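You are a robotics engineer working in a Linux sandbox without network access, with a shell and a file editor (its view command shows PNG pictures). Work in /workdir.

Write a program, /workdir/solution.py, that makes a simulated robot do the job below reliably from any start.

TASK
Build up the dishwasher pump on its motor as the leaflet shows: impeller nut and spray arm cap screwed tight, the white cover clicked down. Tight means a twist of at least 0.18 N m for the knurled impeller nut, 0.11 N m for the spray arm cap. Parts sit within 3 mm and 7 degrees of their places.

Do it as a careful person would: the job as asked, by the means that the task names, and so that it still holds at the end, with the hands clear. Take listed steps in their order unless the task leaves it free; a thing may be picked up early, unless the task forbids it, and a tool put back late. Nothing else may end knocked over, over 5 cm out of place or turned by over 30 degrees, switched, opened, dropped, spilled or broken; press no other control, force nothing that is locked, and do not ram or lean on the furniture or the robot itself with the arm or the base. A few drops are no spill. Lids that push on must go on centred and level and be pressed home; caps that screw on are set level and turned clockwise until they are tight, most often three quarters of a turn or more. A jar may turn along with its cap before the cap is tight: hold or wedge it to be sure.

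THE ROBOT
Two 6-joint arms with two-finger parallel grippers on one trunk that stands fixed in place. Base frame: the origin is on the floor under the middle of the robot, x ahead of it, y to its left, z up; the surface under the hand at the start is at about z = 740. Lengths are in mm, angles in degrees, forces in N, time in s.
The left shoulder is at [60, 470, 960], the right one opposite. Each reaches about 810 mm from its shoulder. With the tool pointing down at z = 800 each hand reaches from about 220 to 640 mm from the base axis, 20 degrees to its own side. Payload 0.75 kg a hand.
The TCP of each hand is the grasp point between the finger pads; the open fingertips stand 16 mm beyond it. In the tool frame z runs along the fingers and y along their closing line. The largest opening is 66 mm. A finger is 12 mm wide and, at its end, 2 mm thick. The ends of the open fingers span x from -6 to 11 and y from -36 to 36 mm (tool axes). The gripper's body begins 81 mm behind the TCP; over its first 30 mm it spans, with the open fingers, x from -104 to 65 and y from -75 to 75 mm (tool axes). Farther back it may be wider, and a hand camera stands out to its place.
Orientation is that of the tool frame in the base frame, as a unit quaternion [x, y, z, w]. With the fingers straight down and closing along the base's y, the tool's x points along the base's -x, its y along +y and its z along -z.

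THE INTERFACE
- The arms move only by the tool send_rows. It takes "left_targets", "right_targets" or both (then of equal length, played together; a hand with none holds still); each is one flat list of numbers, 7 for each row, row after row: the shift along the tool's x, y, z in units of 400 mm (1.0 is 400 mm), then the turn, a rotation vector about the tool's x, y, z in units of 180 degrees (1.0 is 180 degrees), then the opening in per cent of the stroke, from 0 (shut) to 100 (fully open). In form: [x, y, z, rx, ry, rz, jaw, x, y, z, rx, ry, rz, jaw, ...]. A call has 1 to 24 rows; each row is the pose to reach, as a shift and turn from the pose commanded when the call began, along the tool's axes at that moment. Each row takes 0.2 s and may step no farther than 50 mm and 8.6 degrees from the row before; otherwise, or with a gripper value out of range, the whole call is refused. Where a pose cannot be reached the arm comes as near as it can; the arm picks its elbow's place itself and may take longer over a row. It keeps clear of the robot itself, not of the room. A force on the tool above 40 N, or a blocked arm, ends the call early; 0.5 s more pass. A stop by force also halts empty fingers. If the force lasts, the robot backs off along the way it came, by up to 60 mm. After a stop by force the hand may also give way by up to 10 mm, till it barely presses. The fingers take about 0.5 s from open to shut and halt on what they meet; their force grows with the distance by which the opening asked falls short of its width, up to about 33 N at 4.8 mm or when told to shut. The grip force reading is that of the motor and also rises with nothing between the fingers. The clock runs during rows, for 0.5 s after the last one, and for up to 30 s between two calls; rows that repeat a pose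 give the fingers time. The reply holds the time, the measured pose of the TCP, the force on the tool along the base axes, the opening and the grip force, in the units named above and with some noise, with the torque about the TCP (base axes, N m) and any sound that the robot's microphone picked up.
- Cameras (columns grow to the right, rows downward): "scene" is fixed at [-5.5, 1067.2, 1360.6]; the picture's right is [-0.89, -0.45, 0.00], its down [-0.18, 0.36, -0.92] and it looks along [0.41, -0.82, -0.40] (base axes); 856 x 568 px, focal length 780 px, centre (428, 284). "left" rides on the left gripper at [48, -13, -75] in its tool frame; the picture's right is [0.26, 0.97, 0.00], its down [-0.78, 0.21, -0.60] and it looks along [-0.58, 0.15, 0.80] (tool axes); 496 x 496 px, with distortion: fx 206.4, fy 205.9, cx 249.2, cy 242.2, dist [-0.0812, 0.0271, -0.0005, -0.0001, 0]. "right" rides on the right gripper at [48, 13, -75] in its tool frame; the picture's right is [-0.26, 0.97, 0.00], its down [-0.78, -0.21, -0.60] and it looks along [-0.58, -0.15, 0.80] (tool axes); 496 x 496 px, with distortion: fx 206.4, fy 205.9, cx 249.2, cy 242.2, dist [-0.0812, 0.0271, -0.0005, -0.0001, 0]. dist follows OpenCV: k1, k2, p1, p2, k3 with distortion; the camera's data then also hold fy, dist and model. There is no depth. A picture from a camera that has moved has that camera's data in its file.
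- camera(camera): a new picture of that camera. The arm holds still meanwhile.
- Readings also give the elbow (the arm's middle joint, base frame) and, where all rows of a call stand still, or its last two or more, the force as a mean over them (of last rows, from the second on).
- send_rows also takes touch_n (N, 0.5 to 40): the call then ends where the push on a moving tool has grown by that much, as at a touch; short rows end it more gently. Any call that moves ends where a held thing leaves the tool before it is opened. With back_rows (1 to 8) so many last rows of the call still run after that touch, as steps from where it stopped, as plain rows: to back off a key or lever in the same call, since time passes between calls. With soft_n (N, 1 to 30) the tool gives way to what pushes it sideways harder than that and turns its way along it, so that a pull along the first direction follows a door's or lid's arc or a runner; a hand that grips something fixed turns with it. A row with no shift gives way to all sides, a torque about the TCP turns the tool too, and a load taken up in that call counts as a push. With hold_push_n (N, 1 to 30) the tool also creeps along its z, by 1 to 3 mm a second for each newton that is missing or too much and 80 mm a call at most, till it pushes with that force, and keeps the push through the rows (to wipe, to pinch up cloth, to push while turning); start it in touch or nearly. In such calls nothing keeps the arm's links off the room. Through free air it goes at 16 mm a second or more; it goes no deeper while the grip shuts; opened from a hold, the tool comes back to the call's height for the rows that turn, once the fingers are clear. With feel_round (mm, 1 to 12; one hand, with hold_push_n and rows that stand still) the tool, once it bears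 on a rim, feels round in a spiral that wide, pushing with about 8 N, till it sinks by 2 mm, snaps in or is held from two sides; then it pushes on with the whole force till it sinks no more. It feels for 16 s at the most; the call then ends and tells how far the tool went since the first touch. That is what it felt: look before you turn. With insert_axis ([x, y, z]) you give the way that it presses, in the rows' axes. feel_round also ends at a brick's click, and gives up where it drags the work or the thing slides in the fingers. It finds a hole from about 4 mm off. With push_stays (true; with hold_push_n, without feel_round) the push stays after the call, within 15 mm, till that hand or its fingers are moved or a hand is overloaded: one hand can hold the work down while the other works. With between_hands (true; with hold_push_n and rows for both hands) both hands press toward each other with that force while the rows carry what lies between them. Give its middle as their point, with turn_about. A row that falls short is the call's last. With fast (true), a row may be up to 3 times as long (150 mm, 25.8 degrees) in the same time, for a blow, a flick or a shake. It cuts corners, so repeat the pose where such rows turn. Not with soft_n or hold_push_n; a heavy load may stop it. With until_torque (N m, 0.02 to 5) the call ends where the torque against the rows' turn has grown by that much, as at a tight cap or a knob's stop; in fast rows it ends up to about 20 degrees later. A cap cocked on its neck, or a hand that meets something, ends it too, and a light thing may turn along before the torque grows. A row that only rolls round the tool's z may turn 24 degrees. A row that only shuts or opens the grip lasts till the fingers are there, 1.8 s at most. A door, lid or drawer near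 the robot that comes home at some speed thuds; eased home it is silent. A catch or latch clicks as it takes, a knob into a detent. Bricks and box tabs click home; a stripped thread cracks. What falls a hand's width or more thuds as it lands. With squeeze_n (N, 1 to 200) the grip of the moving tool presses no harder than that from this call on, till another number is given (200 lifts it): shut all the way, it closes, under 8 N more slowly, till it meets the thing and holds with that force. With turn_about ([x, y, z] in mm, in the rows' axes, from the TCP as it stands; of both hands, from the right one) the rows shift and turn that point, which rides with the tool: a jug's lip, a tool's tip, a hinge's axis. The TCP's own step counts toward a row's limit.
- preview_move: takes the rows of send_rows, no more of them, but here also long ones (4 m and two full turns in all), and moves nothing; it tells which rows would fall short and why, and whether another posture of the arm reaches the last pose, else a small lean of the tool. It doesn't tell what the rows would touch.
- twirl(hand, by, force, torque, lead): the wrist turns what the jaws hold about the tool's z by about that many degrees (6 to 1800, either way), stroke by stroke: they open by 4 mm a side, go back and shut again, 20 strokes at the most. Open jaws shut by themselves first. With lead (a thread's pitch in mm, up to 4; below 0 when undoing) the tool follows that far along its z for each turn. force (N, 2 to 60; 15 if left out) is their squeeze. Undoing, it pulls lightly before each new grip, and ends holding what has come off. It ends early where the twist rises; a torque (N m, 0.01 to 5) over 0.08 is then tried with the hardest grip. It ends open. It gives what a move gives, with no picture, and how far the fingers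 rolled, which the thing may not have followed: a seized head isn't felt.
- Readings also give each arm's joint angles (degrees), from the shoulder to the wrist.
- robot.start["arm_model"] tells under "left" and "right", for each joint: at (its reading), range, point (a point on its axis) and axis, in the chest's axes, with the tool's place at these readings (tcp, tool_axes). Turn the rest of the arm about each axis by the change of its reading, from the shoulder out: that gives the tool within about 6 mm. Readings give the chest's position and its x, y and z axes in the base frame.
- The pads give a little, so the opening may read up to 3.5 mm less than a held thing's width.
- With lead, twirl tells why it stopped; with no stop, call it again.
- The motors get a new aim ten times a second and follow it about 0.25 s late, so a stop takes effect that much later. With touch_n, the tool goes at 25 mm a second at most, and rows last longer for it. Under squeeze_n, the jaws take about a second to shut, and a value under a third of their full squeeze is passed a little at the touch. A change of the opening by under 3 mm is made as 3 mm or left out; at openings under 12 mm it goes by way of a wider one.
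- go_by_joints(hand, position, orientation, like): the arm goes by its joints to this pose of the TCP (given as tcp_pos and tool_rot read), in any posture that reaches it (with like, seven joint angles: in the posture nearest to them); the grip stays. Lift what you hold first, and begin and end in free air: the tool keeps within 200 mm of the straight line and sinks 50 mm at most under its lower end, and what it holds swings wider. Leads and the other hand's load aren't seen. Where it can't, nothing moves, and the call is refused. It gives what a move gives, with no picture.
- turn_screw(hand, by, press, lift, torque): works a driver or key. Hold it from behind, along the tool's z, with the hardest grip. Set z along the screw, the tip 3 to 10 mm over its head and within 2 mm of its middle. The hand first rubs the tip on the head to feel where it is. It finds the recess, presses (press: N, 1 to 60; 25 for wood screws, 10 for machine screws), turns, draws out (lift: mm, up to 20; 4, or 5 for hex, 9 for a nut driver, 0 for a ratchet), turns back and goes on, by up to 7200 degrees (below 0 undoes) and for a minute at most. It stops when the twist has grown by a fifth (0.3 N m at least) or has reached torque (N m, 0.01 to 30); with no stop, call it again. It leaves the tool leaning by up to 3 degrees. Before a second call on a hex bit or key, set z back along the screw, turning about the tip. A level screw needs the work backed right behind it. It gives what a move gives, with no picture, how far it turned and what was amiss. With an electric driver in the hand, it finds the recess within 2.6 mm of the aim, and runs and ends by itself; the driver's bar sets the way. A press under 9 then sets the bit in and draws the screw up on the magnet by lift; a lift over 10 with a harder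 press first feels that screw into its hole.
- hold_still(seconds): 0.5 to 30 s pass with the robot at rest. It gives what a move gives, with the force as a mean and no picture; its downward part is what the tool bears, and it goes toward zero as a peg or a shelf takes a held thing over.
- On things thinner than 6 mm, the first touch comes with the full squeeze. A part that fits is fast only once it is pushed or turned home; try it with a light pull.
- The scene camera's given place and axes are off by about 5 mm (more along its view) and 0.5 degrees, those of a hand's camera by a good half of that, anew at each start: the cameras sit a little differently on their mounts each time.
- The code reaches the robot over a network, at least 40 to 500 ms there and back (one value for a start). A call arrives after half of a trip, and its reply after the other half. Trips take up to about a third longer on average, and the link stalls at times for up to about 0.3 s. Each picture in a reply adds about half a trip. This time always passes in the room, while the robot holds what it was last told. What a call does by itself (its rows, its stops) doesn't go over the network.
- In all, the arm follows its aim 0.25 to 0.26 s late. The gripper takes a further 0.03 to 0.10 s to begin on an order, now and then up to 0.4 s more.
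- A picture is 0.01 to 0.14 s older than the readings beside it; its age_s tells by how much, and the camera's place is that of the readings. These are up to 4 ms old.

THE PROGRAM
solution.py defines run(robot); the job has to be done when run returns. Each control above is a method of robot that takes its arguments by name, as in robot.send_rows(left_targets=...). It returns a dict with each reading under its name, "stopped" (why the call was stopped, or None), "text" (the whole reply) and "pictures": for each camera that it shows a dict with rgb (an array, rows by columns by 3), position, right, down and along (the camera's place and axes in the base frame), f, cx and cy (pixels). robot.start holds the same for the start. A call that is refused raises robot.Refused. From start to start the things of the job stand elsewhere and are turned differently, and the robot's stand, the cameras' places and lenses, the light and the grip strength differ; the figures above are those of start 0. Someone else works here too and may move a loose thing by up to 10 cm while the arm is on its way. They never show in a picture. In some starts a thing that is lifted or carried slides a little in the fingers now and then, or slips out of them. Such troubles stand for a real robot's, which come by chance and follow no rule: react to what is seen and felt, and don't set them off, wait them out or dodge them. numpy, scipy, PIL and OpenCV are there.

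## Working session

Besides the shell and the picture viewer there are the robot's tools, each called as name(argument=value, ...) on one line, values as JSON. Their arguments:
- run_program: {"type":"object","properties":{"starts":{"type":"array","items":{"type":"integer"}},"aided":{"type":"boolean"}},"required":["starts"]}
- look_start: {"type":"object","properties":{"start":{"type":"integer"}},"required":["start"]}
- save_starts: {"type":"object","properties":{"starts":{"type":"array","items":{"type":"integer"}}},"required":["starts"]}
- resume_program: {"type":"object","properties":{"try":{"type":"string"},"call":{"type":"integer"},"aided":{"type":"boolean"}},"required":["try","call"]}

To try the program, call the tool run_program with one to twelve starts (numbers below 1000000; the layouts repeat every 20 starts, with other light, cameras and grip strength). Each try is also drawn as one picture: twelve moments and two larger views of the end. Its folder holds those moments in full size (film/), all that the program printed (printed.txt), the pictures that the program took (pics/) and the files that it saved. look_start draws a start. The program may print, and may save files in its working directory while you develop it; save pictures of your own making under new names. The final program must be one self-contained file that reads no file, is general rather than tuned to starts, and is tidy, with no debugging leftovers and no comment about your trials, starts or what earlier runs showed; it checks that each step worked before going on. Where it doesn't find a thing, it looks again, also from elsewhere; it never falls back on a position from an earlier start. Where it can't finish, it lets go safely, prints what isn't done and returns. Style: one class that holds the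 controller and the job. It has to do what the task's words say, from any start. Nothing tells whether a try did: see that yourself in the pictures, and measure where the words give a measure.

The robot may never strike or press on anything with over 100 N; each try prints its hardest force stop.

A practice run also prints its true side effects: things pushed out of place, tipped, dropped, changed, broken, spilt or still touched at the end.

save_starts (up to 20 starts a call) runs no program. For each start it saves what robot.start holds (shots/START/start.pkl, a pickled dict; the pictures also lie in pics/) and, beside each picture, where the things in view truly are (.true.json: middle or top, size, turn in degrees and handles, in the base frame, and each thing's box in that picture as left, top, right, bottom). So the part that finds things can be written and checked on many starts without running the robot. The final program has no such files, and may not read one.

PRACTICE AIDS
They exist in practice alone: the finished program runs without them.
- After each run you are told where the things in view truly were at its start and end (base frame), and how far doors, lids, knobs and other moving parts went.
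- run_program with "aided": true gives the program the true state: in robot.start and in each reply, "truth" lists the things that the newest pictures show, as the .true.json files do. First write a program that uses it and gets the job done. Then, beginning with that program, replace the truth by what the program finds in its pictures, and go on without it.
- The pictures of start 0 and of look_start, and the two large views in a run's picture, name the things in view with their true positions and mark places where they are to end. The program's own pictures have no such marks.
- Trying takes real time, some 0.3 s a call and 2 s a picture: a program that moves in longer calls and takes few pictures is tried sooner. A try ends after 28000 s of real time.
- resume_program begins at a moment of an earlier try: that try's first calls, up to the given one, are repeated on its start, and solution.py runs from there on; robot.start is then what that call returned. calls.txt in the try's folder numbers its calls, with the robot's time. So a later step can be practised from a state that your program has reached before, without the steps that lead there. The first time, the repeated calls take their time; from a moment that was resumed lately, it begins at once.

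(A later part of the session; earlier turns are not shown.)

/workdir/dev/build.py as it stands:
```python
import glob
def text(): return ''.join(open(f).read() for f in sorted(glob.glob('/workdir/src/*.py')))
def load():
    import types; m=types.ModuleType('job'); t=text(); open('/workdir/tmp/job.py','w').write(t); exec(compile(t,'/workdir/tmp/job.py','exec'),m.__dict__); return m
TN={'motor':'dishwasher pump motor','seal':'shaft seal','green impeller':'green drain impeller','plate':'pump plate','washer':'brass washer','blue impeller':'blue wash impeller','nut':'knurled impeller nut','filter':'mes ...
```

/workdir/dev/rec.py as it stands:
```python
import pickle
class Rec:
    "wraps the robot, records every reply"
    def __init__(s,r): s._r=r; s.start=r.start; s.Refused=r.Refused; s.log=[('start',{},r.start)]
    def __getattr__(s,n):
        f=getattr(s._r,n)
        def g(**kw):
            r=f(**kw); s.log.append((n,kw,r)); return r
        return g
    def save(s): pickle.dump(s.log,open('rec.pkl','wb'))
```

```bash
cd /workdir; cat src/a_head.py; cat src/b_model.py
```

```text
"""Builds up the dishwasher pump on its motor.

Every part is round, so it is found and measured by fitting its circles to the
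edges in the hand cameras' pictures.  One Kalman filter holds the poses of the
parts together with the errors of both arms, so each picture also calibrates
the arm that took it.  Lengths are in mm, angles in degrees, forces in N.
"""
import itertools
import re
from types import SimpleNamespace as Record

import cv2
import numpy as np
from scipy.spatial.transform import Rotation

UP = np.array([0., 0., 1.])
HANDS = ('left', 'right')

# The arms.
SIDE = {'left': 1, 'right': -1}
SHOULDER = {hand: np.array([60., 470. * SIDE[hand], 960.]) for hand in HANDS}
LINKS = np.array([[0, 0, 0], [59.5, 0, 300], [0, 0, 300], [0, 0, 0], [0, 0, 199.75], [0, 0, 0]])
JOINT_AXES = (2, 1, 1, 2, 1, 2)
REACH = 588                     # shoulder to wrist, with the elbow still a little bent
# How far a command must lead each joint to move it backward and forward against friction.
LEAD = np.array([[-.17, -.3, -.88, -.17, -.22, -.15], [.17, .55, .1, .17, .2, .15]])
LEAD_PER_MM = np.outer([-.00467, -.00172], np.eye(6)[1])        # grows with the wrist's reach
LEAST_STEP = np.array([.04, .08, .1, .1, .1, .2])               # a joint rests through smaller ones
LEARNING = np.array([.2, .5, .2, .15, .15, .1])                 # how fast the leads adapt
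# Spread of an arm's errors: joint zeros, shift and tilt of its base, play at the tool.
ARM_SPREAD = np.array([1, 1, 1, 3.5, 2, 2.7, 4.5, 4, 3, .5, .5, .2, .2, .2, .6, .6, .6])

# One finger in the tool frame with the jaws shut: its sharp edges and its bulk.
FINGER_EDGES = (((-1, .01, 15.3), (4, -.09, 16.1), 5),
                ((-19.13, 4.93, -34), (-2.39, .27, 13), 30),
                ((8.95, 4.35, 12), (13.57, 13.37, -10), 25))
FINGER_HULLS = (((8, 0, 16.8), (8, 2.4, 16.8), (-1.7, 0, 15.1), (-1.7, 2.4, 15.1),
                 (-23, 6, -45), (-23, 45, -45), (17, 5, -27), (17.3, 20.5, -27)),
                tuple((x, y, z) for y in (5.5, 45) for x, z in (
                    (17, -25), (27, -30), (32, -40), (28, -52), (-22, -45), (-30, -70), (10, -70))))
BODY = np.array([(x, y, -81) for x in np.linspace(-104, 65, 15) for y in np.linspace(-75, 75, 13)])
STROKE = 66.
FINGER_TINT = np.array([1.06, 1, .92])  # their colour in a light in which the grey parts look grey

TABLE, TRAY, RIM = 740., 744., 752.     # heights of the table, a tray's floor and its rim
TRAY_SPAN = np.array([158., 163.])      # from a tray's middle to that of its rim
OUTLINE_ERROR = .115            # pixels by which a measured outline is off as a whole
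SEEN = .28                      # least fit of an outline at which a thing counts as seen
CLEARLY_SEEN = .35              # the same, where it is not known to be

# The things, measured from the middle of their foot.
#   tubes    solid rings (inner radius, outer radius, bottom, top)
#   circles  sharp edges (radius, height); a negative radius is the edge of a hollow
#   walls    upright outlines (radius, bottom, top)
#   face     a circle on a plain upper face, and the colour there
SHAPES = {
    'motor': Record(
        tubes=((0, 62, 0, 42), (0, 69.8, 42, 46.5), (67, 69.8, 46.5, 56), (34.2, 37.7, 46.5, 70.2),
               (0, 5, 46.5, 111), (0, 3.8, 111, 123)),
        circles=((69.8, 56), (-67, 56), (37.7, 70.2), (-34.2, 70.2), (3.8, 123)),
        walls=(), face=(52, 46.5), colour='black'),
    'seal': Record(
        tubes=((5.45, 14, 1.2, 8.6),), circles=((14, 9), (14.1, 1.2), (-5.45, 8.5)),
        walls=((14.1, 1, 9),), face=(9.7, 9), colour='black'),
    'green impeller': Record(
        tubes=((5.3, 28.8, 0, 2), (5.3, 9.3, 2, 28.7)),
        circles=((29, 2.2), (9.4, 28.7), (-5.2, 28.8)),
        walls=(), face=(20, 3), colour='green'),
    'plate': Record(
        tubes=((10.7, 46, 0, 3), (38, 40.5, 3, 8.6), (10.7, 16.7, 3, 12.4)),
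        circles=((46, 3.2), (-38, 8.7), (16.7, 12.3), (-10.7, 12.7)),
        walls=(), face=(28, 3), colour='pale'),
    'washer': Record(
        tubes=((5.6, 10.6, .8, 7.7),), circles=((10.6, 8), (10.9, .8), (-6, 7.8)),
        walls=((10.7, 1, 8),), face=(8.3, 8), colour='yellow'),
    'blue impeller': Record(
        tubes=((5.3, 30, 0, 1.5), (5.3, 9.3, 1.5, 20)),
        circles=((30.1, 1.5), (9.3, 20), (-5.25, 20)),
        walls=(), face=(20, 3), colour='blue'),
    'nut': Record(
        tubes=((4.3, 12.5, .7, 11.4),), circles=((12.5, 12), (12.7, .7), (-4.25, 11.3)),
        walls=((12.5, 1, 12),), face=(8.5, 12), colour='pale'),
    'filter': Record(
        tubes=((61.5, 65.3, 0, 45),), circles=((65.3, 45), (-61.5, 45), (65.3, 0), (-61.5, 0)),
        walls=(), face=(63.3, 45), colour='pale'),
    'cover': Record(
        tubes=((0, 46.2, 0, 50), (0, 44.9, 50, 55), (8.5, 12, 55, 101.2)),
        circles=((44.9, 55), (46.3, 0), (12, 101.6), (-8.5, 101)),
        walls=((46.2, 0, 50), (12.2, 64, 100)), face=(32, 56), colour='pale'),
    'ring': Record(
        tubes=((13.3, 19.9, 1.2, 7.7),), circles=((19.8, 8), (20.1, 1.3), (-13.3, 7.5), (-13.2, 1.2)),
        walls=((20, 1, 8),), face=(16.6, 8), colour='red'),
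    'spray arm': Record(
        tubes=((13.3, 24.7, .9, 17.2),), circles=((24.7, 17.8), (-13.2, 17), (-13.3, .9)),
        walls=(), face=(19, 18), colour='pale'),
    'cap': Record(
        tubes=((0, 19.6, 2, 15), (0, 16.9, 15, 22)), circles=((16.9, 22), (19.7, 2)),
        walls=((19.7, 2, 15),), face=(13.5, 22), colour='black'),
}
SHAPES['lower ring'] = SHAPES['upper ring'] = SHAPES.pop('ring')
BLADE_EDGE = np.linspace((32, 17, 13), (140, 11, 13), 28)       # of the spray arm
ASIDE = {'filter': 63.3}        # how far from its axis a part is gripped, if not across it
SLANT = 40                      # lean at which the fingers get at a part that lies by the motor
BLADE_HEADING = 15              # set down like this, the blades stay clear of both trays

# The parts in the leaflet's order.
#   width, grip   how wide the part is between the pads, and the fingertips' height over its foot
#   onto, mouth   what it goes over, and the height at which it begins to
#   let_go, seat  heights of its foot when the fingers open, and when it is in place
PARTS = {name: Record(**dict(zip(('hand', 'width', 'grip', 'squeeze', 'onto', 'mouth', 'let_go', 'seat'), row)))
         for name, *row in (
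             ('seal', 'left', 28, 1, 10, 'motor', 123, 62, 46),
             ('green impeller', 'left', 19, 17, 20, 'motor', 123, 60, 55),
             ('plate', 'left', 33.5, 5, 20, 'motor', 84, 73, 70),
             ('washer', 'left', 22, .5, 20, 'motor', 123, 88, 84),
             ('blue impeller', 'left', 18.5, 13, 20, 'motor', 123, 96, 92),
             ('nut', 'left', 25.5, 2, 20, 'motor', 123, 118.5, 112),
             ('filter', 'left', 3.8, 29, 20, 'motor', 56, 47.5, 46),
             ('cover', 'right', 25, 62, 30, 'motor', 86, 77.5, 74),
             ('lower ring', 'right', 40, .5, 20, 'cover', 176, 137, 133),
             ('spray arm', 'right', 50, 4, 25, 'cover', 176, 144, 141),
             ('upper ring', 'right', 40, .5, 20, 'cover', 176, 162, 159),
             ('cap', 'right', 39.5, 4, 20, 'cover', 177, 173.5, 167))}
# How a threaded part is run down and how it is tightened: the squeezes that take hold of it, the twist
# (N m) that ends a stroke, and how far from the tool's axis toward the middle of the pads it is taken.
# The cap is taken softly, as a side force pulls the cover off its catch.
THREADS = {'nut': (((200,), .21, 0), ((200,), .21, 2)),
           'cap': (((3,), .07, 0), ((6, 200), .16, 0))}

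# The corners of the part of the table on which the motor and each hand's parts can be.
REGIONS = {'motor': ((230, -230), (730, 230)), 'left': ((200, -180), (780, 560)), 'right': ((200, -600), (780, 180))}
# Where each hand looks from (x, y to its own side, z, lean), first and when something is missing.
SURVEY = ((380, 140, 960, 0), (540, 130, 980, 15), (560, 380, 980, 0), (380, 400, 960, 0))
SEARCH = ((300, 250, 980, 0), (470, 260, 960, 0), (580, 250, 960, 15), (420, 30, 990, 15),
          (480, 480, 960, 0))
PARK = (300, 420, 1000, 20)
ATTEMPTS = 7                    # for each part


class Trouble(Exception):
    """A step did not go as it should; lost names a thing whose place is now in doubt."""

    def __init__(self, message, lost=None):
        super().__init__(message)
        self.lost = lost


def radius_of(name):
    return max(tube[1] for tube in SHAPES[name].tubes)


def top_of(name):
    return max(tube[3] for tube in SHAPES[name].tubes)


def turn(vector):
    """Rotation matrix of a rotation vector."""
    return cv2.Rodrigues(np.radians(np.asarray(vector, float)))[0]


def turn_of(matrix):
    """Rotation vector of a rotation matrix."""
    return Rotation.from_matrix(matrix).as_rotvec(degrees=True)


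def pointing(heading, lean):
    """Tool axes with the fingers down, their tips leaning out along the heading."""
    return turn([0, 0, heading]) @ turn([0, 180 - lean, 0])


def bearing(hand, place):
    """Heading from a hand's shoulder to a place."""
    away = place - SHOULDER[hand]
    return np.degrees(np.arctan2(away[1], away[0]))


def stretch(hand, place, axes):
    """Distance from shoulder to wrist with the tool at this pose."""
    return np.linalg.norm(place - axes @ LINKS[4] - SHOULDER[hand])


def least_lean(hand, place, heading=None):
    """How far the tool has to lean to reach a place."""
    heading = bearing(hand, place) if heading is None else heading
    return next((lean for lean in range(60) if stretch(hand, place, pointing(heading, lean)) <= REACH), 60)


def within_reach(name, place):
    """Whether a thing could be gripped at this place on the table."""
    hands = [PARTS[name].hand] if name in PARTS else HANDS
    return any(least_lean(hand, np.r_[place, TABLE + 60]) <= 45 for hand in hands)


def unit(vectors):
    return vectors / (np.linalg.norm(vectors, axis=-1, keepdims=True) + 1e-12)


def circle(radius, height, count):
    angle = np.arange(count) * 2 * np.pi / count
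    return np.c_[radius * np.cos(angle), radius * np.sin(angle), np.full(count, height)]


def sample(image, pixels, mode=cv2.INTER_LINEAR):
    """The image at a two-dimensional array of pixel positions."""
    return cv2.remap(image, pixels.astype(np.float32), None, mode)


def edge_field(image):
    """Each pixel's edge direction, as its doubled angle, fading to zero off an edge."""
    gx = cv2.Sobel(image, cv2.CV_32F, 1, 0, scale=1 / 8)
    gy = cv2.Sobel(image, cv2.CV_32F, 0, 1, scale=1 / 8)
    power = (gx * gx + gy * gy).mean(2)
    field = np.dstack([(gx * gx - gy * gy).mean(2), 2 * (gx * gy).mean(2)])
    return field / (cv2.dilate(power, np.ones((3, 3), np.uint8)) + 2.5)[..., None]


def doubled(normals):
    return np.stack([normals[..., 0] ** 2 - normals[..., 1] ** 2,
                     2 * normals[..., 0] * normals[..., 1]], -1)


def square_grid(half):
    return np.dstack(np.meshgrid(*[np.arange(-half, half + 1.)] * 2))


def correlate(field, normals, weights):
    """How well the edges around each pixel agree with a pattern of weighted normals."""
    kernel = doubled(normals) * weights[..., None]
    return sum(cv2.filter2D(field[..., k], -1, kernel[..., k], borderType=cv2.BORDER_CONSTANT) for k in (0, 1))


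def blocked(points, eye, tubes, margin):
    """Whether the tubes, shrunk by the margin, stand between each point and the eye."""
    ray = eye - points
    rise = np.where(np.abs(ray[:, 2]) < 1e-6, 1e-6, ray[:, 2])
    a = (ray[:, :2] ** 2).sum(1) + 1e-12
    b = (points[:, :2] * ray[:, :2]).sum(1)
    c = (points[:, :2] ** 2).sum(1)
    hit = np.zeros(len(points), bool)
    for inner, outer, bottom, top in tubes:
        ends = np.sort(np.clip((np.array([[bottom + margin], [top - margin]]) - points[:, 2]) / rise,
                               0, 1), 0)
        along = np.vstack([ends, np.clip(-b / a, *ends)])
        radius = np.sqrt(np.maximum(a * along ** 2 + 2 * b * along + c, 0))
        hit |= ((ends[1] > ends[0]) & (radius[2] < outer - margin)
                & (radius[:2].max(0) > (inner + margin if inner else -1)))
    return hit


def behind_blades(points, eye):
    """Whether the spray arm's blades stand between each point and the eye."""
    share = (BLADE_EDGE[0, 2] - points[:, 2]) / (eye[2] - points[:, 2] + 1e-9)
    out, aside, _ = np.abs(points + share[:, None] * (eye - points)).T
    return (share > 0) & (share < 1) & (out > 16) & (out < 150) & (aside < 22 - out / 18)


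class PumpBuilder:
    """The robot's controller and the job."""

    def __init__(self, robot):
        self.robot = robot
        self.reply = robot.start
        # The belief: a block of errors for each arm, then place and tilt of each thing.
        sizes = [(hand, len(ARM_SPREAD)) for hand in HANDS] + [(name, 5) for name in SHAPES]
        ends = np.cumsum([size for _, size in sizes])
        self.slot = {key: np.arange(end - size, end) for (key, size), end in zip(sizes, ends)}
        self.state = np.zeros(ends[-1])
        self.cov = np.eye(ends[-1])
        self.support = {}           # what carries each known thing: 'table', 'motor' or a hand
        self.attitude = {}          # of a held thing, in the tool frame
        self.spots = {}             # where each part was last seen lying
        self.trays = {}             # middle and axes of each hand's tray
        self.middle = np.array([400, 0, TABLE])     # where a search begins if nothing better is known
        self.blade = 0              # heading of the spray arm
        self.done = []              # the parts that are in place
        self.clicked = False        # whether the cover is heard to be home
        self.arms = {}
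        for hand in HANDS:
            self.forget(hand, 0, ARM_SPREAD)
            (place, axes), picture = self.reading(hand), robot.start['pictures'][hand]
            lens_place, lens_axes = self.lens_reading(picture)
            mount = (axes.T @ (lens_place - place), axes.T @ lens_axes)
            self.arms[hand] = Record(given_mount=mount, mount=mount, gains=1, jaw=100., last_view=None,
                                     trim=np.zeros((2, 6)), off_axis=.5, joints=self.joints(hand, place, axes))
            self.arms[hand].gains = self.colour_gains(self.view_of(hand, picture))

    # ------------------------------------------------------------------ kinematics

    @staticmethod
    def chain(hand, joints):
        """Tool pose at these joint angles, and its derivative (shift, then turn)."""
        place, axes, hinges, pivots = SHOULDER[hand], np.eye(3), [], []
        for angle, axis, link in zip(joints, JOINT_AXES, LINKS):
            hinges.append(axes[:, axis])
            pivots.append(place)
            axes = axes @ turn(np.eye(3)[axis] * angle)
            place = place + axes @ link
        return place, axes, np.c_[np.radians(np.cross(hinges, place - np.array(pivots))), hinges].T

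    def solve(self, forward, hand, place, axes, joints, calm=0):
        """Joint angles near the given ones at which forward() gives the pose.

        calm keeps the forearm from rolling far where the wrist is nearly straight.
        """
        weight, calm = np.array([1, 1, 1, 3, 3, 3]), calm * np.eye(6)[3]
        for _ in range(8):
            at, frame = forward(hand, joints)[:2]
            slope = self.chain(hand, joints)[2] * weight[:, None]
            miss = np.r_[place - at, turn_of(axes @ frame.T)] * weight
            step = np.linalg.solve(slope.T @ slope + np.diag(calm + .05), slope.T @ miss - calm * joints)
            joints = joints + step / max(1, np.abs(step).max() / 20)
            if np.abs(step).max() < .005:
                break
        return joints

    def reading(self, hand):
        return (np.array(self.reply[hand + '_tcp_pos'], float),
                Rotation.from_quat(self.reply[hand + '_tool_rot']).as_matrix())

    @staticmethod
    def lens_reading(picture):
        left, _, right = np.linalg.svd(np.c_[picture['right'], picture['down'], picture['along']])
        return np.array(picture['position'], float), left @ right

    def joints(self, hand, place, axes):
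        """The arm's angles as read, refined by the more finely read pose."""
        sign = -SIDE[hand]
        read = np.delete(self.reply[hand + '_joint angles'], 2) * [sign, 1, 1, sign, 1, sign]
        return self.solve(self.chain, hand, place, axes, read)

    def tool(self, hand, joints=None, state=None):
        """Where the tool truly is when its joints read like this."""
        error = (self.state if state is None else state)[self.slot[hand]]
        joints = self.arms[hand].joints if joints is None else joints
        place, axes, _ = self.chain(hand, joints + error[:6])
        base = turn([error[9], error[10], 0])
        place = SHOULDER[hand] + error[6:9] + base @ (place - SHOULDER[hand])
        axes = base @ axes
        return place + axes @ error[14:17], axes @ turn(error[11:14])

    # ------------------------------------------------------------------ belief

    def forget(self, key, value, spread):
        """Starts a block of the belief afresh."""
        slot = self.slot[key]
        self.state[slot] = value
        self.cov[slot, :] = self.cov[:, slot] = 0
        self.cov[slot, slot] = np.square(spread)

    def loosen(self, key, spread):
        self.cov[self.slot[key], self.slot[key]] += np.square(spread)

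    def pose(self, name, state=None):
        """Middle of a thing's foot, and its axes."""
        state = self.state if state is None else state
        own = state[self.slot[name]]
        place, axes, support = own[:3], turn([own[3], own[4], 0]), self.support[name]
        if support in HANDS:
            origin, frame = self.tool(support, state=state)
            frame = frame @ self.attitude[name]
            return origin + frame @ place, frame @ axes
        if name == 'spray arm':
            axes = axes @ turn([0, 0, self.blade])
        return place + (state[self.slot['motor']][:3] if support == 'motor' else 0), axes

    def foot(self, name):
        return self.pose(name)[0]

    def on_motor(self):
        return [name for name in PARTS if self.support.get(name) == 'motor']

    def landmark(self, name):
        """What shows best where a thing is: the motor is hidden once the filter is on."""
        return 'filter' if name == 'motor' and 'filter' in self.on_motor() else name

    def beyond_rim(self, points):
        """How far outside the nearest tray each point lies; below zero it is in the tray."""
        return np.min([(np.abs((points[..., :2] - middle) @ axes) - TRAY_SPAN).max(-1)
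                       for middle, axes in self.trays.values()], 0)

    def lay(self, name, place, spread):
        """Notes a thing as standing loose near this place, on a tray or on the table."""
        self.support[name] = 'table'
        on_tray = name in PARTS and (PARTS[name].hand not in self.trays or self.beyond_rim(place) < 0)
        height, tilt = (.01, .1) if name == 'motor' else (1.5, 1) if self.spots else (1.2, .1)
        self.forget(name, [place[0], place[1], TRAY if on_tray else TABLE, 0, 0],
                    [spread, spread, height, tilt, tilt])

    def set_on_motor(self, name, height):
        self.support[name] = 'motor'
        self.forget(name, [0, 0, height, 0, 0], [.5, .5, .5, .3, .3])
```

```bash
cd /workdir; cat src/d_motion.py; grep -n "def " src/c_vision.py; sed -n '/def find_tray/,/def find_blades/p' src/c_vision.py | head -90
```

```text
    # ------------------------------------------------------------------ moving

    def call(self, control, **arguments):
        """Runs one control of the robot and takes in its readings.  Gives the reason for a stop."""
        try:
            self.reply = getattr(self.robot, control)(**arguments)
        except self.robot.Refused as refusal:
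            raise Trouble(f'a move was refused: {refusal}') from refusal
        self.listen(self.reply)
        for hand, arm in self.arms.items():
            arm.joints = self.joints(hand, *self.reading(hand))
        return self.reply['stopped']

    def listen(self, reply):
        """The cover snaps as it goes home, and pops as it comes off."""
        for sound in re.findall(r'snap|pop', reply['text'].partition('heard')[2]):
            self.clicked = sound == 'snap'

    def drive(self, hand, joints, touching=False):
        """Takes an arm to these angles, leading each joint by its friction.

        What the joints miss by in free air corrects the leads.
        """
        arm, sign = self.arms[hand], -SIDE[hand]
        place, axes, _ = self.chain(hand, joints)
        reach = np.hypot(*(place - axes @ LINKS[4] - SHOULDER[hand])[:2])
        backward, forward = LEAD + LEAD_PER_MM * reach + arm.trim
        way = np.clip((joints - arm.joints) / LEAST_STEP, -1, 1)
        aim = joints + (forward + backward) / 2 + way * (forward - backward) / 2
        place, axes, _ = self.chain(hand, aim)
        stopped = self.call('go_by_joints', hand=hand, position=place.tolist(),
                            orientation=Rotation.from_matrix(axes).as_quat().tolist(),
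                            like=np.insert(aim * [sign, 1, 1, sign, 1, sign], 2, 0).tolist())
        if stopped:
            raise Trouble(stopped)
        if not touching:
            miss = np.clip(joints - arm.joints, -.5, .5) * [way == -1, way == 1]
            arm.trim = np.clip(arm.trim + LEARNING * miss, -.8, .8)

    def relax(self, hand):
        """Lets an arm rest where it has got to, pressing on nothing."""
        self.drive(hand, self.arms[hand].joints)

    def move(self, hand, place, axes, step=120, touching=False):
        """Takes the tool along a straight line to a pose, drawn in wherever that is out of reach."""
        start, frame = self.tool(hand)
        swing = turn_of(frame.T @ axes)
        count = int(max(np.linalg.norm(place - start) / step, np.linalg.norm(swing) / 30)) + 1
        for share in np.arange(1, count + 1) / count:
            goal = start + share * (place - start), frame @ turn(share * swing)
            while stretch(hand, *goal) > REACH + 9:
                goal[0][:2] += unit(SHOULDER[hand][:2] - goal[0][:2]) / 2
            self.drive(hand, self.solve(self.tool, hand, *goal, self.arms[hand].joints, calm=.06), touching)

    def settle(self, hand, place, axes):
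        """Moves to a pose close by, several times if friction keeps the tool from getting there."""
        for _ in range(5):
            self.move(hand, place, axes, touching=True)
            if (np.abs(self.tool(hand)[0] - place) < (.7, .7, 1.5)).all():
                break

    def send(self, hand, rolls, **options):
        """Sends rows that only roll the tool and work its jaws.  Gives the reason for a stop."""
        rows = [float(x) for roll in rolls for x in (0, 0, 0, 0, 0, roll / 180, self.arms[hand].jaw)]
        return self.call('send_rows', **{hand + '_targets': rows}, **options)

    def set_jaws(self, hand, gap, **options):
        jaw = float(np.clip(100 * gap / STROKE, 0, 100))
        if jaw != self.arms[hand].jaw or options:
            self.relax(hand)
            self.arms[hand].jaw = jaw
            self.send(hand, [0, 0], **options)

    def gap(self, hand):
        return self.reply[hand + '_finger_gap']

    @staticmethod
    def nearest_hand(place):
        return min(HANDS, key=lambda hand: np.linalg.norm(place - SHOULDER[hand]))

    def held(self, hand):
        return next((name for name, support in self.support.items() if support == hand), None)

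    def safe_height(self, hand):
        """Height at which the tool, with what it holds, passes over everything."""
        held = self.held(hand)
        hang = max(18, self.tool(hand)[0][2] - self.foot(held)[2] if held else 0)
        tops = [self.foot(name)[2] + top_of(name) for name in self.support if name != held]
        tops += [TABLE + top_of('motor')] + [TABLE + PARTS[name].seat + top_of(name) for name in self.done]
        return max(tops) + hang + 24

    def above(self, hand, place, axes):
        """A pose raised to a safe height."""
        return np.r_[place[:2], max(place[2], self.safe_height(hand))], axes

    def rise(self, hand):
        if self.tool(hand)[0][2] < self.safe_height(hand) - 5:
            self.move(hand, *self.above(hand, *self.tool(hand)), step=50)

    def travel(self, hand, place, axes, step=120):
        """Goes up, across and down to a pose; an empty hand opens wide on the way."""
        self.rise(hand)
        if not self.held(hand):
            self.set_jaws(hand, STROKE)
        if place[2] < self.safe_height(hand) - 5:
            self.move(hand, *self.above(hand, place, axes))
        self.move(hand, place, axes, step=step)

    def station(self, hand, x, y, z, lean):
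        place = np.array([x, y * SIDE[hand], z], float)
        self.travel(hand, place, pointing(bearing(hand, place), lean))

    def take_turn(self, hand):
        """Parks the other hand, if it is not parked yet."""
        other = HANDS[hand == 'left']
        if np.linalg.norm(self.tool(other)[0] - np.multiply(PARK[:3], [1, SIDE[other], 1])) > 60:
            self.station(other, *PARK)

    # ------------------------------------------------------------------ looking

    def picture(self, hand):
        reply = self.robot.camera(camera=hand)
        self.listen(reply)
        return self.view_of(hand, reply['pictures'][hand])

    def doubt(self, name, slack):
        """Allows that a thing has shifted by about so many mm, in the ways that it can."""
        ways = {'table': (1, 1, 0, 0, 0), 'motor': (.15, .15, 1, .7, .7)}.get(self.support[name], (.8, .3, 1, .5, 2))
        self.loosen(name, slack * np.array(ways))

    def check(self, view, name, slack):
        """Makes sure that a picture shows a thing near its believed place, likely within so many mm."""
        marks = [self.landmark(name)]
        if name == 'motor' and 'cover' in self.on_motor():
            marks.append('cover')       # the spray arm may hide the filter
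        for spread in sorted({slack, 4}):
            self.doubt(name, spread)
            fits = self.measure(view)
            if max(fits.get(mark, 0) for mark in marks) >= SEEN:
                return
        raise Trouble(f'the {name} is not where it was', name)

    def survey(self):
        """Looks over the table with both hands and finds the motor and the parts."""
        for hand in reversed(HANDS):
            views = []
            self.take_turn(hand)
            for station in SURVEY:
                self.station(hand, *station)
                views.append(self.picture(hand))
            self.station(hand, *PARK)
            self.calibrate_mount(views)
            names = [name for name in SHAPES
                     if name not in self.support and (name == 'motor' or PARTS[name].hand == hand)]
            for name in sorted(names, key=lambda n: (SHAPES[n].colour in ('pale', 'black'), -radius_of(n))):
                self.find(name, views)
            for view in views:
                self.measure(view)
            self.trays[hand] = self.find_tray(views)
            for name in names:
                if name in PARTS and name in self.support and self.beyond_rim(self.foot(name)) > 0:
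                    self.find(name, views)      # once more, at the height of the table
        self.spots.update({name: self.foot(name) for name in PARTS if self.support.get(name) == 'table'})

    def search_table(self, name, near):
        """Looks for a thing on the table from more and more places.  Gives whether it is found."""
        hand = self.nearest_hand(near) if name == 'motor' else PARTS[name].hand
        x, y = near[0], near[1] * SIDE[hand]
        lean = least_lean(hand, np.r_[near[:2], 980])
        stations = sorted(SURVEY + SEARCH, key=lambda station: np.hypot(station[0] - x, station[1] - y))
        self.take_turn(hand)
        views = []
        for station in [(x, y, 980, lean)] * (lean < 35) + stations:
            self.station(hand, *station)
            views.append(self.picture(hand))
            self.measure(views[-1])
            if self.find(name, views[-3:]) or name in PARTS and self.find(name, views[-1:], leaning=True):
                return True
        return False

    def search_stack(self, name):
        """Looks for a part at any height on the shaft or tower.  Gives whether it is found."""
        part, hand = PARTS[name], PARTS[name].hand
        place = np.r_[self.foot('motor')[:2], max(TABLE + part.mouth + top_of(name) + 35, self.safe_height(hand))]
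        self.take_turn(hand)
        self.travel(hand, place, pointing(bearing(hand, place), least_lean(hand, place)))
        view = self.picture(hand)
        self.check(view, 'motor', 4)

        def fit(height):
            self.set_on_motor(name, height)
            return self.fit_of(view, name)

        seated = fit(part.seat)
        self.set_on_motor(name, max(np.arange(part.seat, part.mouth + 6), key=fit))
        best = self.follow(view, name)
        if best < CLEARLY_SEEN or not self.colour_fits(view, name):
            del self.support[name]
        elif seated > .6 * best:
            self.set_on_motor(name, part.seat)
        return name in self.support

    def search(self, name):
        """Finds a thing whose place is in doubt."""
        near = self.foot(name) if name in self.support else self.spots.get(name, self.middle)
        if name == 'motor':
            found = self.search_table(name, near)
        else:
            self.support.pop(name, None)
            at_motor = np.hypot(*(near - self.foot('motor'))[:2]) < 100
            found = at_motor and self.search_stack(name) or self.search_table(name, near) or self.search_stack(name)
        if not found:
            raise Trouble(f'the {name} is nowhere to be seen', name)3:    def view_of(self, hand, picture):
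20:    def colour_gains(view):
28:    def lens(self, view, state=None):
34:    def project(view, points):
45:    def trace(self, view, points, tangents):
56:    def clear_of_fingers(self, view):
72:    def find_edges(view, drawn, window, falling=False):
89:    def calibrate_mount(self, views):
94:        def outline(view, offset, frame):
126:    def outline(self, view, name):
161:    def draw(self, view, name, outline):
168:    def agreement(view, pixels, normals):
172:    def match(self, view, drawn, cov, limit):
190:    def sensitivity(self, view, name):
192:        def relative(state):
209:    def measure(self, view, names=None, search=24, least=SEEN, trust=1):
264:    def fit_of(self, view, name, outline=None):
272:    def follow(self, view, name):
287:    def colour_fits(self, view, name):
309:    def from_above(self, view, low, high, height, cell):
318:    def candidates(self, view, name):
336:    def find_tray(self, views):
343:        def fit(heading):
352:    def fit_leaning(self, view, name):
362:    def score(self, view, name, place, leaning):
377:    def find(self, name, views, leaning=False):
407:    def find_blades(self, views):
412:        def fit(heading):
    def find_tray(self, views):
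        """Middle and axes of the tray whose rim a hand's pictures show best."""
        low, high = np.array(REGIONS[views[0].hand])
        cell = 2.5
        field = sum(self.from_above(view, low - 30, high + 30, RIM - 2, cell) for view in views)
        grid = cell * square_grid(int(np.linalg.norm(TRAY_SPAN) / cell) + 4)

        def fit(heading):
            axes = turn([0, 0, heading])[:2, :2]
            beyond = np.abs(grid @ axes) - TRAY_SPAN
            votes = correlate(field, axes.T[beyond.argmax(2)], np.exp(-(beyond.max(2) / 5) ** 2))
            _, score, _, peak = cv2.minMaxLoc(votes)
            return score, low - 30 + cell * np.array(peak), axes

        return max(map(fit, np.arange(-90, 90, 1.5)), key=lambda result: result[0])[1:]

    def fit_leaning(self, view, name):
        """Measures a part that may lean on a rim or on another part.  Gives its fit."""
        (x, y, _), state, cov, results = self.foot(name), self.state, self.cov, []
        for tilt in circle(12, 0, 6)[:, :2]:
            self.state, self.cov = state.copy(), cov.copy()
            self.forget(name, [x, y, TRAY + .15 * radius_of(name), *tilt], [4, 4, 3, 5, 5])
            results.append((self.measure(view, [name], search=8, least=.2).get(name, 0), self.state, self.cov))
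        fit, self.state, self.cov = max(results, key=lambda result: result[0])
        return fit

    def score(self, view, name, place, leaning):
        """How clearly a picture shows a thing at this place on the table; it counts above zero."""
        kept, mark, fit = (self.state.copy(), self.cov.copy(), dict(self.support)), self.landmark(name), 0
        self.lay(name, place, 40)
        outline = self.outline(view, mark)
        half_hidden = name == 'motor' and 'plate' in self.on_motor()
        share = outline.share * (2 if half_hidden else 1)
        if len(outline.points) >= 12 and share > .5 and self.colour_fits(view, mark):
            if leaning:
                fit = self.fit_leaning(view, name) - .1         # with more freedom, more things fit
            else:
                fit = self.match(view, self.draw(view, mark, outline), np.diag([1, 1, 1, 0, 0, 0]), 2)[1]
        self.state, self.cov, self.support = kept
        return (fit - SEEN) * share

    def find(self, name, views, leaning=False):
        """Searches the pictures for a thing that stands free of the known ones.

        It is measured only loosely, since one thing alone would mislead the arm's calibration.
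        """
        taken = [(self.foot(other)[:2], .8 * (radius_of(other) + radius_of(name)))
                 for other in self.support if other != name and self.support[other] == 'table']
        sightings = [Record(view=view, place=place, score=self.score(view, name, place, leaning))
                     for view in views for place in self.candidates(view, name)
                     if within_reach(name, place) and all(np.linalg.norm(place - at) > least for at, least in taken)]
        sightings = [sighting for sighting in sightings if sighting.score > 0]
        for sighting in sightings:
            near = [s for s in sightings if np.linalg.norm(s.place - sighting.place) < 30]
            sighting.backing = 2 * sighting.score + sum(
                max([s.score for s in near if s.view is view], default=0) for view in views)
        best = max(sightings, key=lambda sighting: sighting.backing, default=None)
        if best is None or best.score < (.2 if leaning or radius_of(name) < 40 else .1):
            return False                # a small outline fits by chance more often than a large one
        self.lay(name, best.place, 40)
        if leaning:
            self.fit_leaning(best.view, name)
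        else:
            self.measure(best.view, [self.landmark(name)], search=3, trust=.07)
        for view in views:
            if view is not best.view:
                self.measure(view, [self.landmark(name)], search=45, least=SEEN + .15, trust=.07)
        if name == 'spray arm':
            self.find_blades(views)
        return True

    def find_blades(self, views):
```

```bash
cd /workdir/dev; cat mk.sh; cat awk.py; cat stub_awk.py; cat harness.py
```

```text
#!/bin/bash
# mk.sh final|stub : writes solution.py
cd /workdir
if [ "$1" = final ]; then cat src/*.py > solution.py; else cp dev/stub.py solution.py; fi
python3 -m py_compile solution.py && wc -l solution.py
"practice only: lays every part on a rim or by the motor once, to try the recovery"
import numpy as np, harness
from harness import B,J
from drops import D
class A(D):
    chance=0; laid=()
    def insert(s,name):
        if name in s.laid or name in SKIP: return super().insert(name)
        s.laid=(*s.laid,name); hand=J.PARTS[name].hand; r=J.radius_of(name); m=s.foot('motor'); rng=s.rng
        if r<31 and rng.random()<.5:
            a=np.radians(J.SIDE[hand]*rng.uniform(40,130)); goal=m+(72+r+rng.uniform(0,8))*np.array([np.cos(a),np.sin(a),0]); goal[2]=s.stack_top()-40-J.PARTS[name].grip; kind='motor'
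            goal[2]=max(goal[2],s.stack_top()-J.PARTS[name].grip-20)
        else:
            mid,ax=s.trays[hand]; P=np.c_[np.full(400,m[0]+rng.uniform(100,170)),np.linspace(m[1],mid[1],400),np.zeros(400)]
            goal=P[np.argmin(np.abs(s.beyond_rim(P)-r*rng.uniform(.2,.7)*rng.choice([-1,1])))]; goal[2]=J.RIM+8; kind='rim'
        axes=J.turn([0,0,J.bearing(hand,goal)])@s.attitude[name].T
        s.travel(hand,*s.carrying_pose(name,goal,axes)); s.set_jaws(hand,s.gap(hand)+6); s.say('DROP',name,kind,goal-m)
        s.lay(name,goal,50); s.let_go(hand); raise J.Trouble('dropped',name)
def run(robot):
    harness.B=A; A.rng=np.random.default_rng(int(robot.start['left_tcp_pos'][0]*10)+SEED); harness.run(robot,A.run)
SEED=0; SKIP=('spray arm','filter','cover')
import sys; sys.path.insert(0,'/workdir/dev'); import harness
harness.J.ATTEMPTS=5; harness.J.PumpBuilder.start_afresh=lambda s:None
from awk import run
"practice harness: logs, compares with the truth where there is one"
import sys, pickle, traceback, time; sys.path[:0]=['/workdir/dev']
import numpy as np, build
from build import TN
from rec import Rec
np.set_printoptions(precision=1,suppress=True,linewidth=200)
J=build.load()
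class B(J.PumpBuilder):
    out=None; verbose=False
    def say(s,*a): print(f"[{len(s.robot.log)-1}]",*a,file=s.out,flush=True)
    def truth(s,name):
        T=[t for t in (s.robot.log[-1][2].get('truth') or []) if t['name']==TN[name]]
        if not T: return None
        return min(T,key=lambda t:np.linalg.norm(np.r_[t['centre'][:2],t['foot_top_z'][0]]-s.foot(name)))
    def show(s,name,hand='left'):
        if name not in s.support: return name+' lost'
        p,R=s.pose(name); m=s.foot('motor') if 'motor' in s.support else np.zeros(3); t=s.truth(name); tm=s.truth('motor') if 'motor' in s.support else None
        if name=='motor': m=np.zeros(3); tm=dict(centre=[0,0])
        o="%.1f %.1f %.1f t%.1f"%(*(p-m)[:2],p[2]-740,np.degrees(np.arccos(R[2,2])))
        if t and tm: o+=f" ({t['centre'][0]-tm['centre'][0]:.0f} {t['centre'][1]-tm['centre'][1]:.0f} {t['foot_top_z'][0]-740:.0f} t{t['tilt']})"
        return o
    def picture(s,hand):
        s.flush(); v=super().picture(hand); v.call=len(s.robot.log)-1; s.pending=v; return v
    def flush(s):
        v=s.pending; s.pending=None
        if v is None or not s.cur or s.cur not in s.support: return
        f=lambda n:('%.2f'%s.fit_of(v,n))[1:] if n in s.support else '-'
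        s.say(' ',s.show(s.cur),f(s.cur),'m'+f(s.landmark('motor')),'g%.1f'%s.gap(v.hand),'Fz%.0f'%s.reply[v.hand+'_contact_force'][2],*s.notes); s.notes=[]
        s.snaps[v.call]=(s.state.copy(),dict(s.support),dict(s.attitude),v.hand,v.joints,v.gap,s.cur)
    def follow(s,view,name):
        p=s.foot(name); f0=s.fit_of(view,name); f=super().follow(view,name)
        if (p!=s.foot(name)).any(): s.notes.append(f'SHIFT{s.foot(name)-p}{f0:.2f}>{f:.2f}')
        return f
    def call(s,control,**k):
        s.flush(); r=super().call(control,**k); h=[l for l in s.reply['text'].splitlines() if 'heard' in l or 'short' in l or 'reach' in l]
        if r or h: s.say('  STOP',(r or '')[:110],h)
        s.states[len(s.robot.log)-1]=s.dump()
        if s.verbose and s.cur:
            hd=k.get('hand') or ('left' if 'left_targets' in k else 'right'); t=s.truth(s.cur); s.say('      ',control[:4],s.reply[hd+'_tcp_pos'],s.reply[hd+'_contact_force'],s.reply[hd+'_wrist_torque'],s.gap(hd),t and (t['centre'],t['foot_top_z'],t['tilt'],t['yaw']))
        return r
    def send(s,hand,rolls,**k):
        q=s.arms[hand].joints[5]; r=super().send(hand,rolls,**k)
        if 'until_torque' in k: s.say('   stroke',round(s.arms[hand].joints[5]-q),'T',s.reply[hand+'_wrist_torque'],'F',s.reply[hand+'_contact_force'],s.tool(hand)[0]-s.foot('motor'),'gap',s.gap(hand),'off %.1f'%s.arms[hand].off_axis,'yaw',(s.truth(s.cur) or {}).get('yaw'))
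        elif k: s.say('   shut',s.gap(hand),'tool miss',s.tool(hand)[0]-s.goal,'F',s.reply[hand+'_contact_force'])
        return r
    def move(s,hand,place,axes,**k):
        s.goal=place; super().move(hand,place,axes,**k); s.misses.append((len(s.robot.log)-1,hand,k,(s.tool(hand)[0]-place)@J.turn([0,0,J.bearing(hand,place)]),s.arms[hand].trim.copy(),J.stretch(hand,place,axes)))
    def dump(s):
        d={k:v for k,v in s.__dict__.items() if k not in('robot','reply','out','snaps','states','last_view','arms','misses','pending','notes')}
        d['arms']={h:{k:(None if k=='last_view' else v) for k,v in vars(a).items()} for h,a in s.arms.items()}
        return pickle.dumps(d)
    def restore(s,run,call):
        d=pickle.loads(pickle.load(open(f'/workdir/runs/{run}/dbg.pkl','rb'))['states'][call]); d['arms']={h:J.Record(**{'off_axis':.5,**a}) for h,a in d['arms'].items()}; s.__dict__.update(d)
def traced(name):
    def f(s,*a,**k):
        s.flush()
        if name=='lower': s.notes.append(f'->{a[1]:.0f}')
        elif name in('bring_motor','best_stand') or name=='click_down' and s.clicked: pass
        elif name=='close_on': s.say(name,a[0],'head %.0f lean %.0f'%(a[4],a[5]))
        elif name not in('cover_offset','let_go','insert','fit','recover'): s.say(name,*[x if not isinstance(x,float) else round(x,1) for x in a if isinstance(x,(str,int,float))])
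        if name in('pick','screw'): s.cur=a[0]
        if name in('centre_cover','click_down'): s.cur='cover'
        if name=='search' or name=='close_on' and s.cur!='cover': s.cur=a[name=='close_on']
        try: r=getattr(J.PumpBuilder,name)(s,*a,**k)
        except J.Trouble as e:
            if not hasattr(e,'said'): e.said=1; s.flush(); s.say('TROUBLE',e); print(len(s.robot.log)-1,end=' ')
            raise
        s.flush()
        if name=='roll': s.say('   q6',s.arms[a[0]].joints[5].round(),s.reply[a[0]+'_wrist_torque'],s.reply[a[0]+'_contact_force'],s.tool(a[0])[0]-s.foot('motor'),s.show(s.cur))
        if name=='best_stand' and np.linalg.norm(r-s.foot('motor'))>8: s.say('drag',s.foot('motor'),'->',r)
        if name in('centre_cover','press_cover'): s.say('   cover',s.show('cover'))
        if name=='search': s.say('found',s.show(a[0]))
        if name=='pick' and a[0]=='spray arm': s.say('blade',s.blade)
        return r
    setattr(B,name,f)
for n in 'survey search close_on pick let_go best_stand bring_motor insert lower check_seat press_cover click_down centre_cover screw roll put_back recover fit'.split():
    if hasattr(J.PumpBuilder,n): traced(n)
def make(robot,call=None):
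    r=Rec(robot)
    if call is None: b=B(r)
    else: r.log=[('-',{},{})]*call+r.log; b=B.__new__(B); b.robot=r; b.reply=r.start
    b.out=open('trace.txt','w'); b.cur=None; b.snaps={}; b.pending=None; b.notes=[]; b.misses=[]; b.states={}; return b
def finish(b):
    b.flush(); b.robot.save(); pickle.dump(dict(snaps=b.snaps,misses=b.misses,states=b.states,mounts={h:a.mount for h,a in b.arms.items()}),open('dbg.pkl','wb')); print('calls',len(b.robot.log),'clock',b.reply['clock'],'cpu',round(time.process_time()))
def run(robot,job=None,call=None):
    b=make(robot,call)
    try: (job or B.run)(b)
    except J.Trouble: pass
    except Exception: print(traceback.format_exc()[-900:])
    finally: finish(b)

def resume(robot,run_,call,prepare=None,attempts=3,done=(),state=None):
    "goes on with the job from the belief that an earlier try had after that call"
    def job(b):
        b.restore(run_,state or call); skip=list(b.done)+list(done); b.done=[]; J.ATTEMPTS=attempts; b.states[call]=b.dump()
        sv=B.survey; B.survey=lambda s:setattr(B,'survey',sv); real=B.complete; B.complete=lambda s,n: s.done.append(n) if n in skip else real(s,n)
        if prepare: prepare(b)
        b.run()
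    run(robot,job,call)
```

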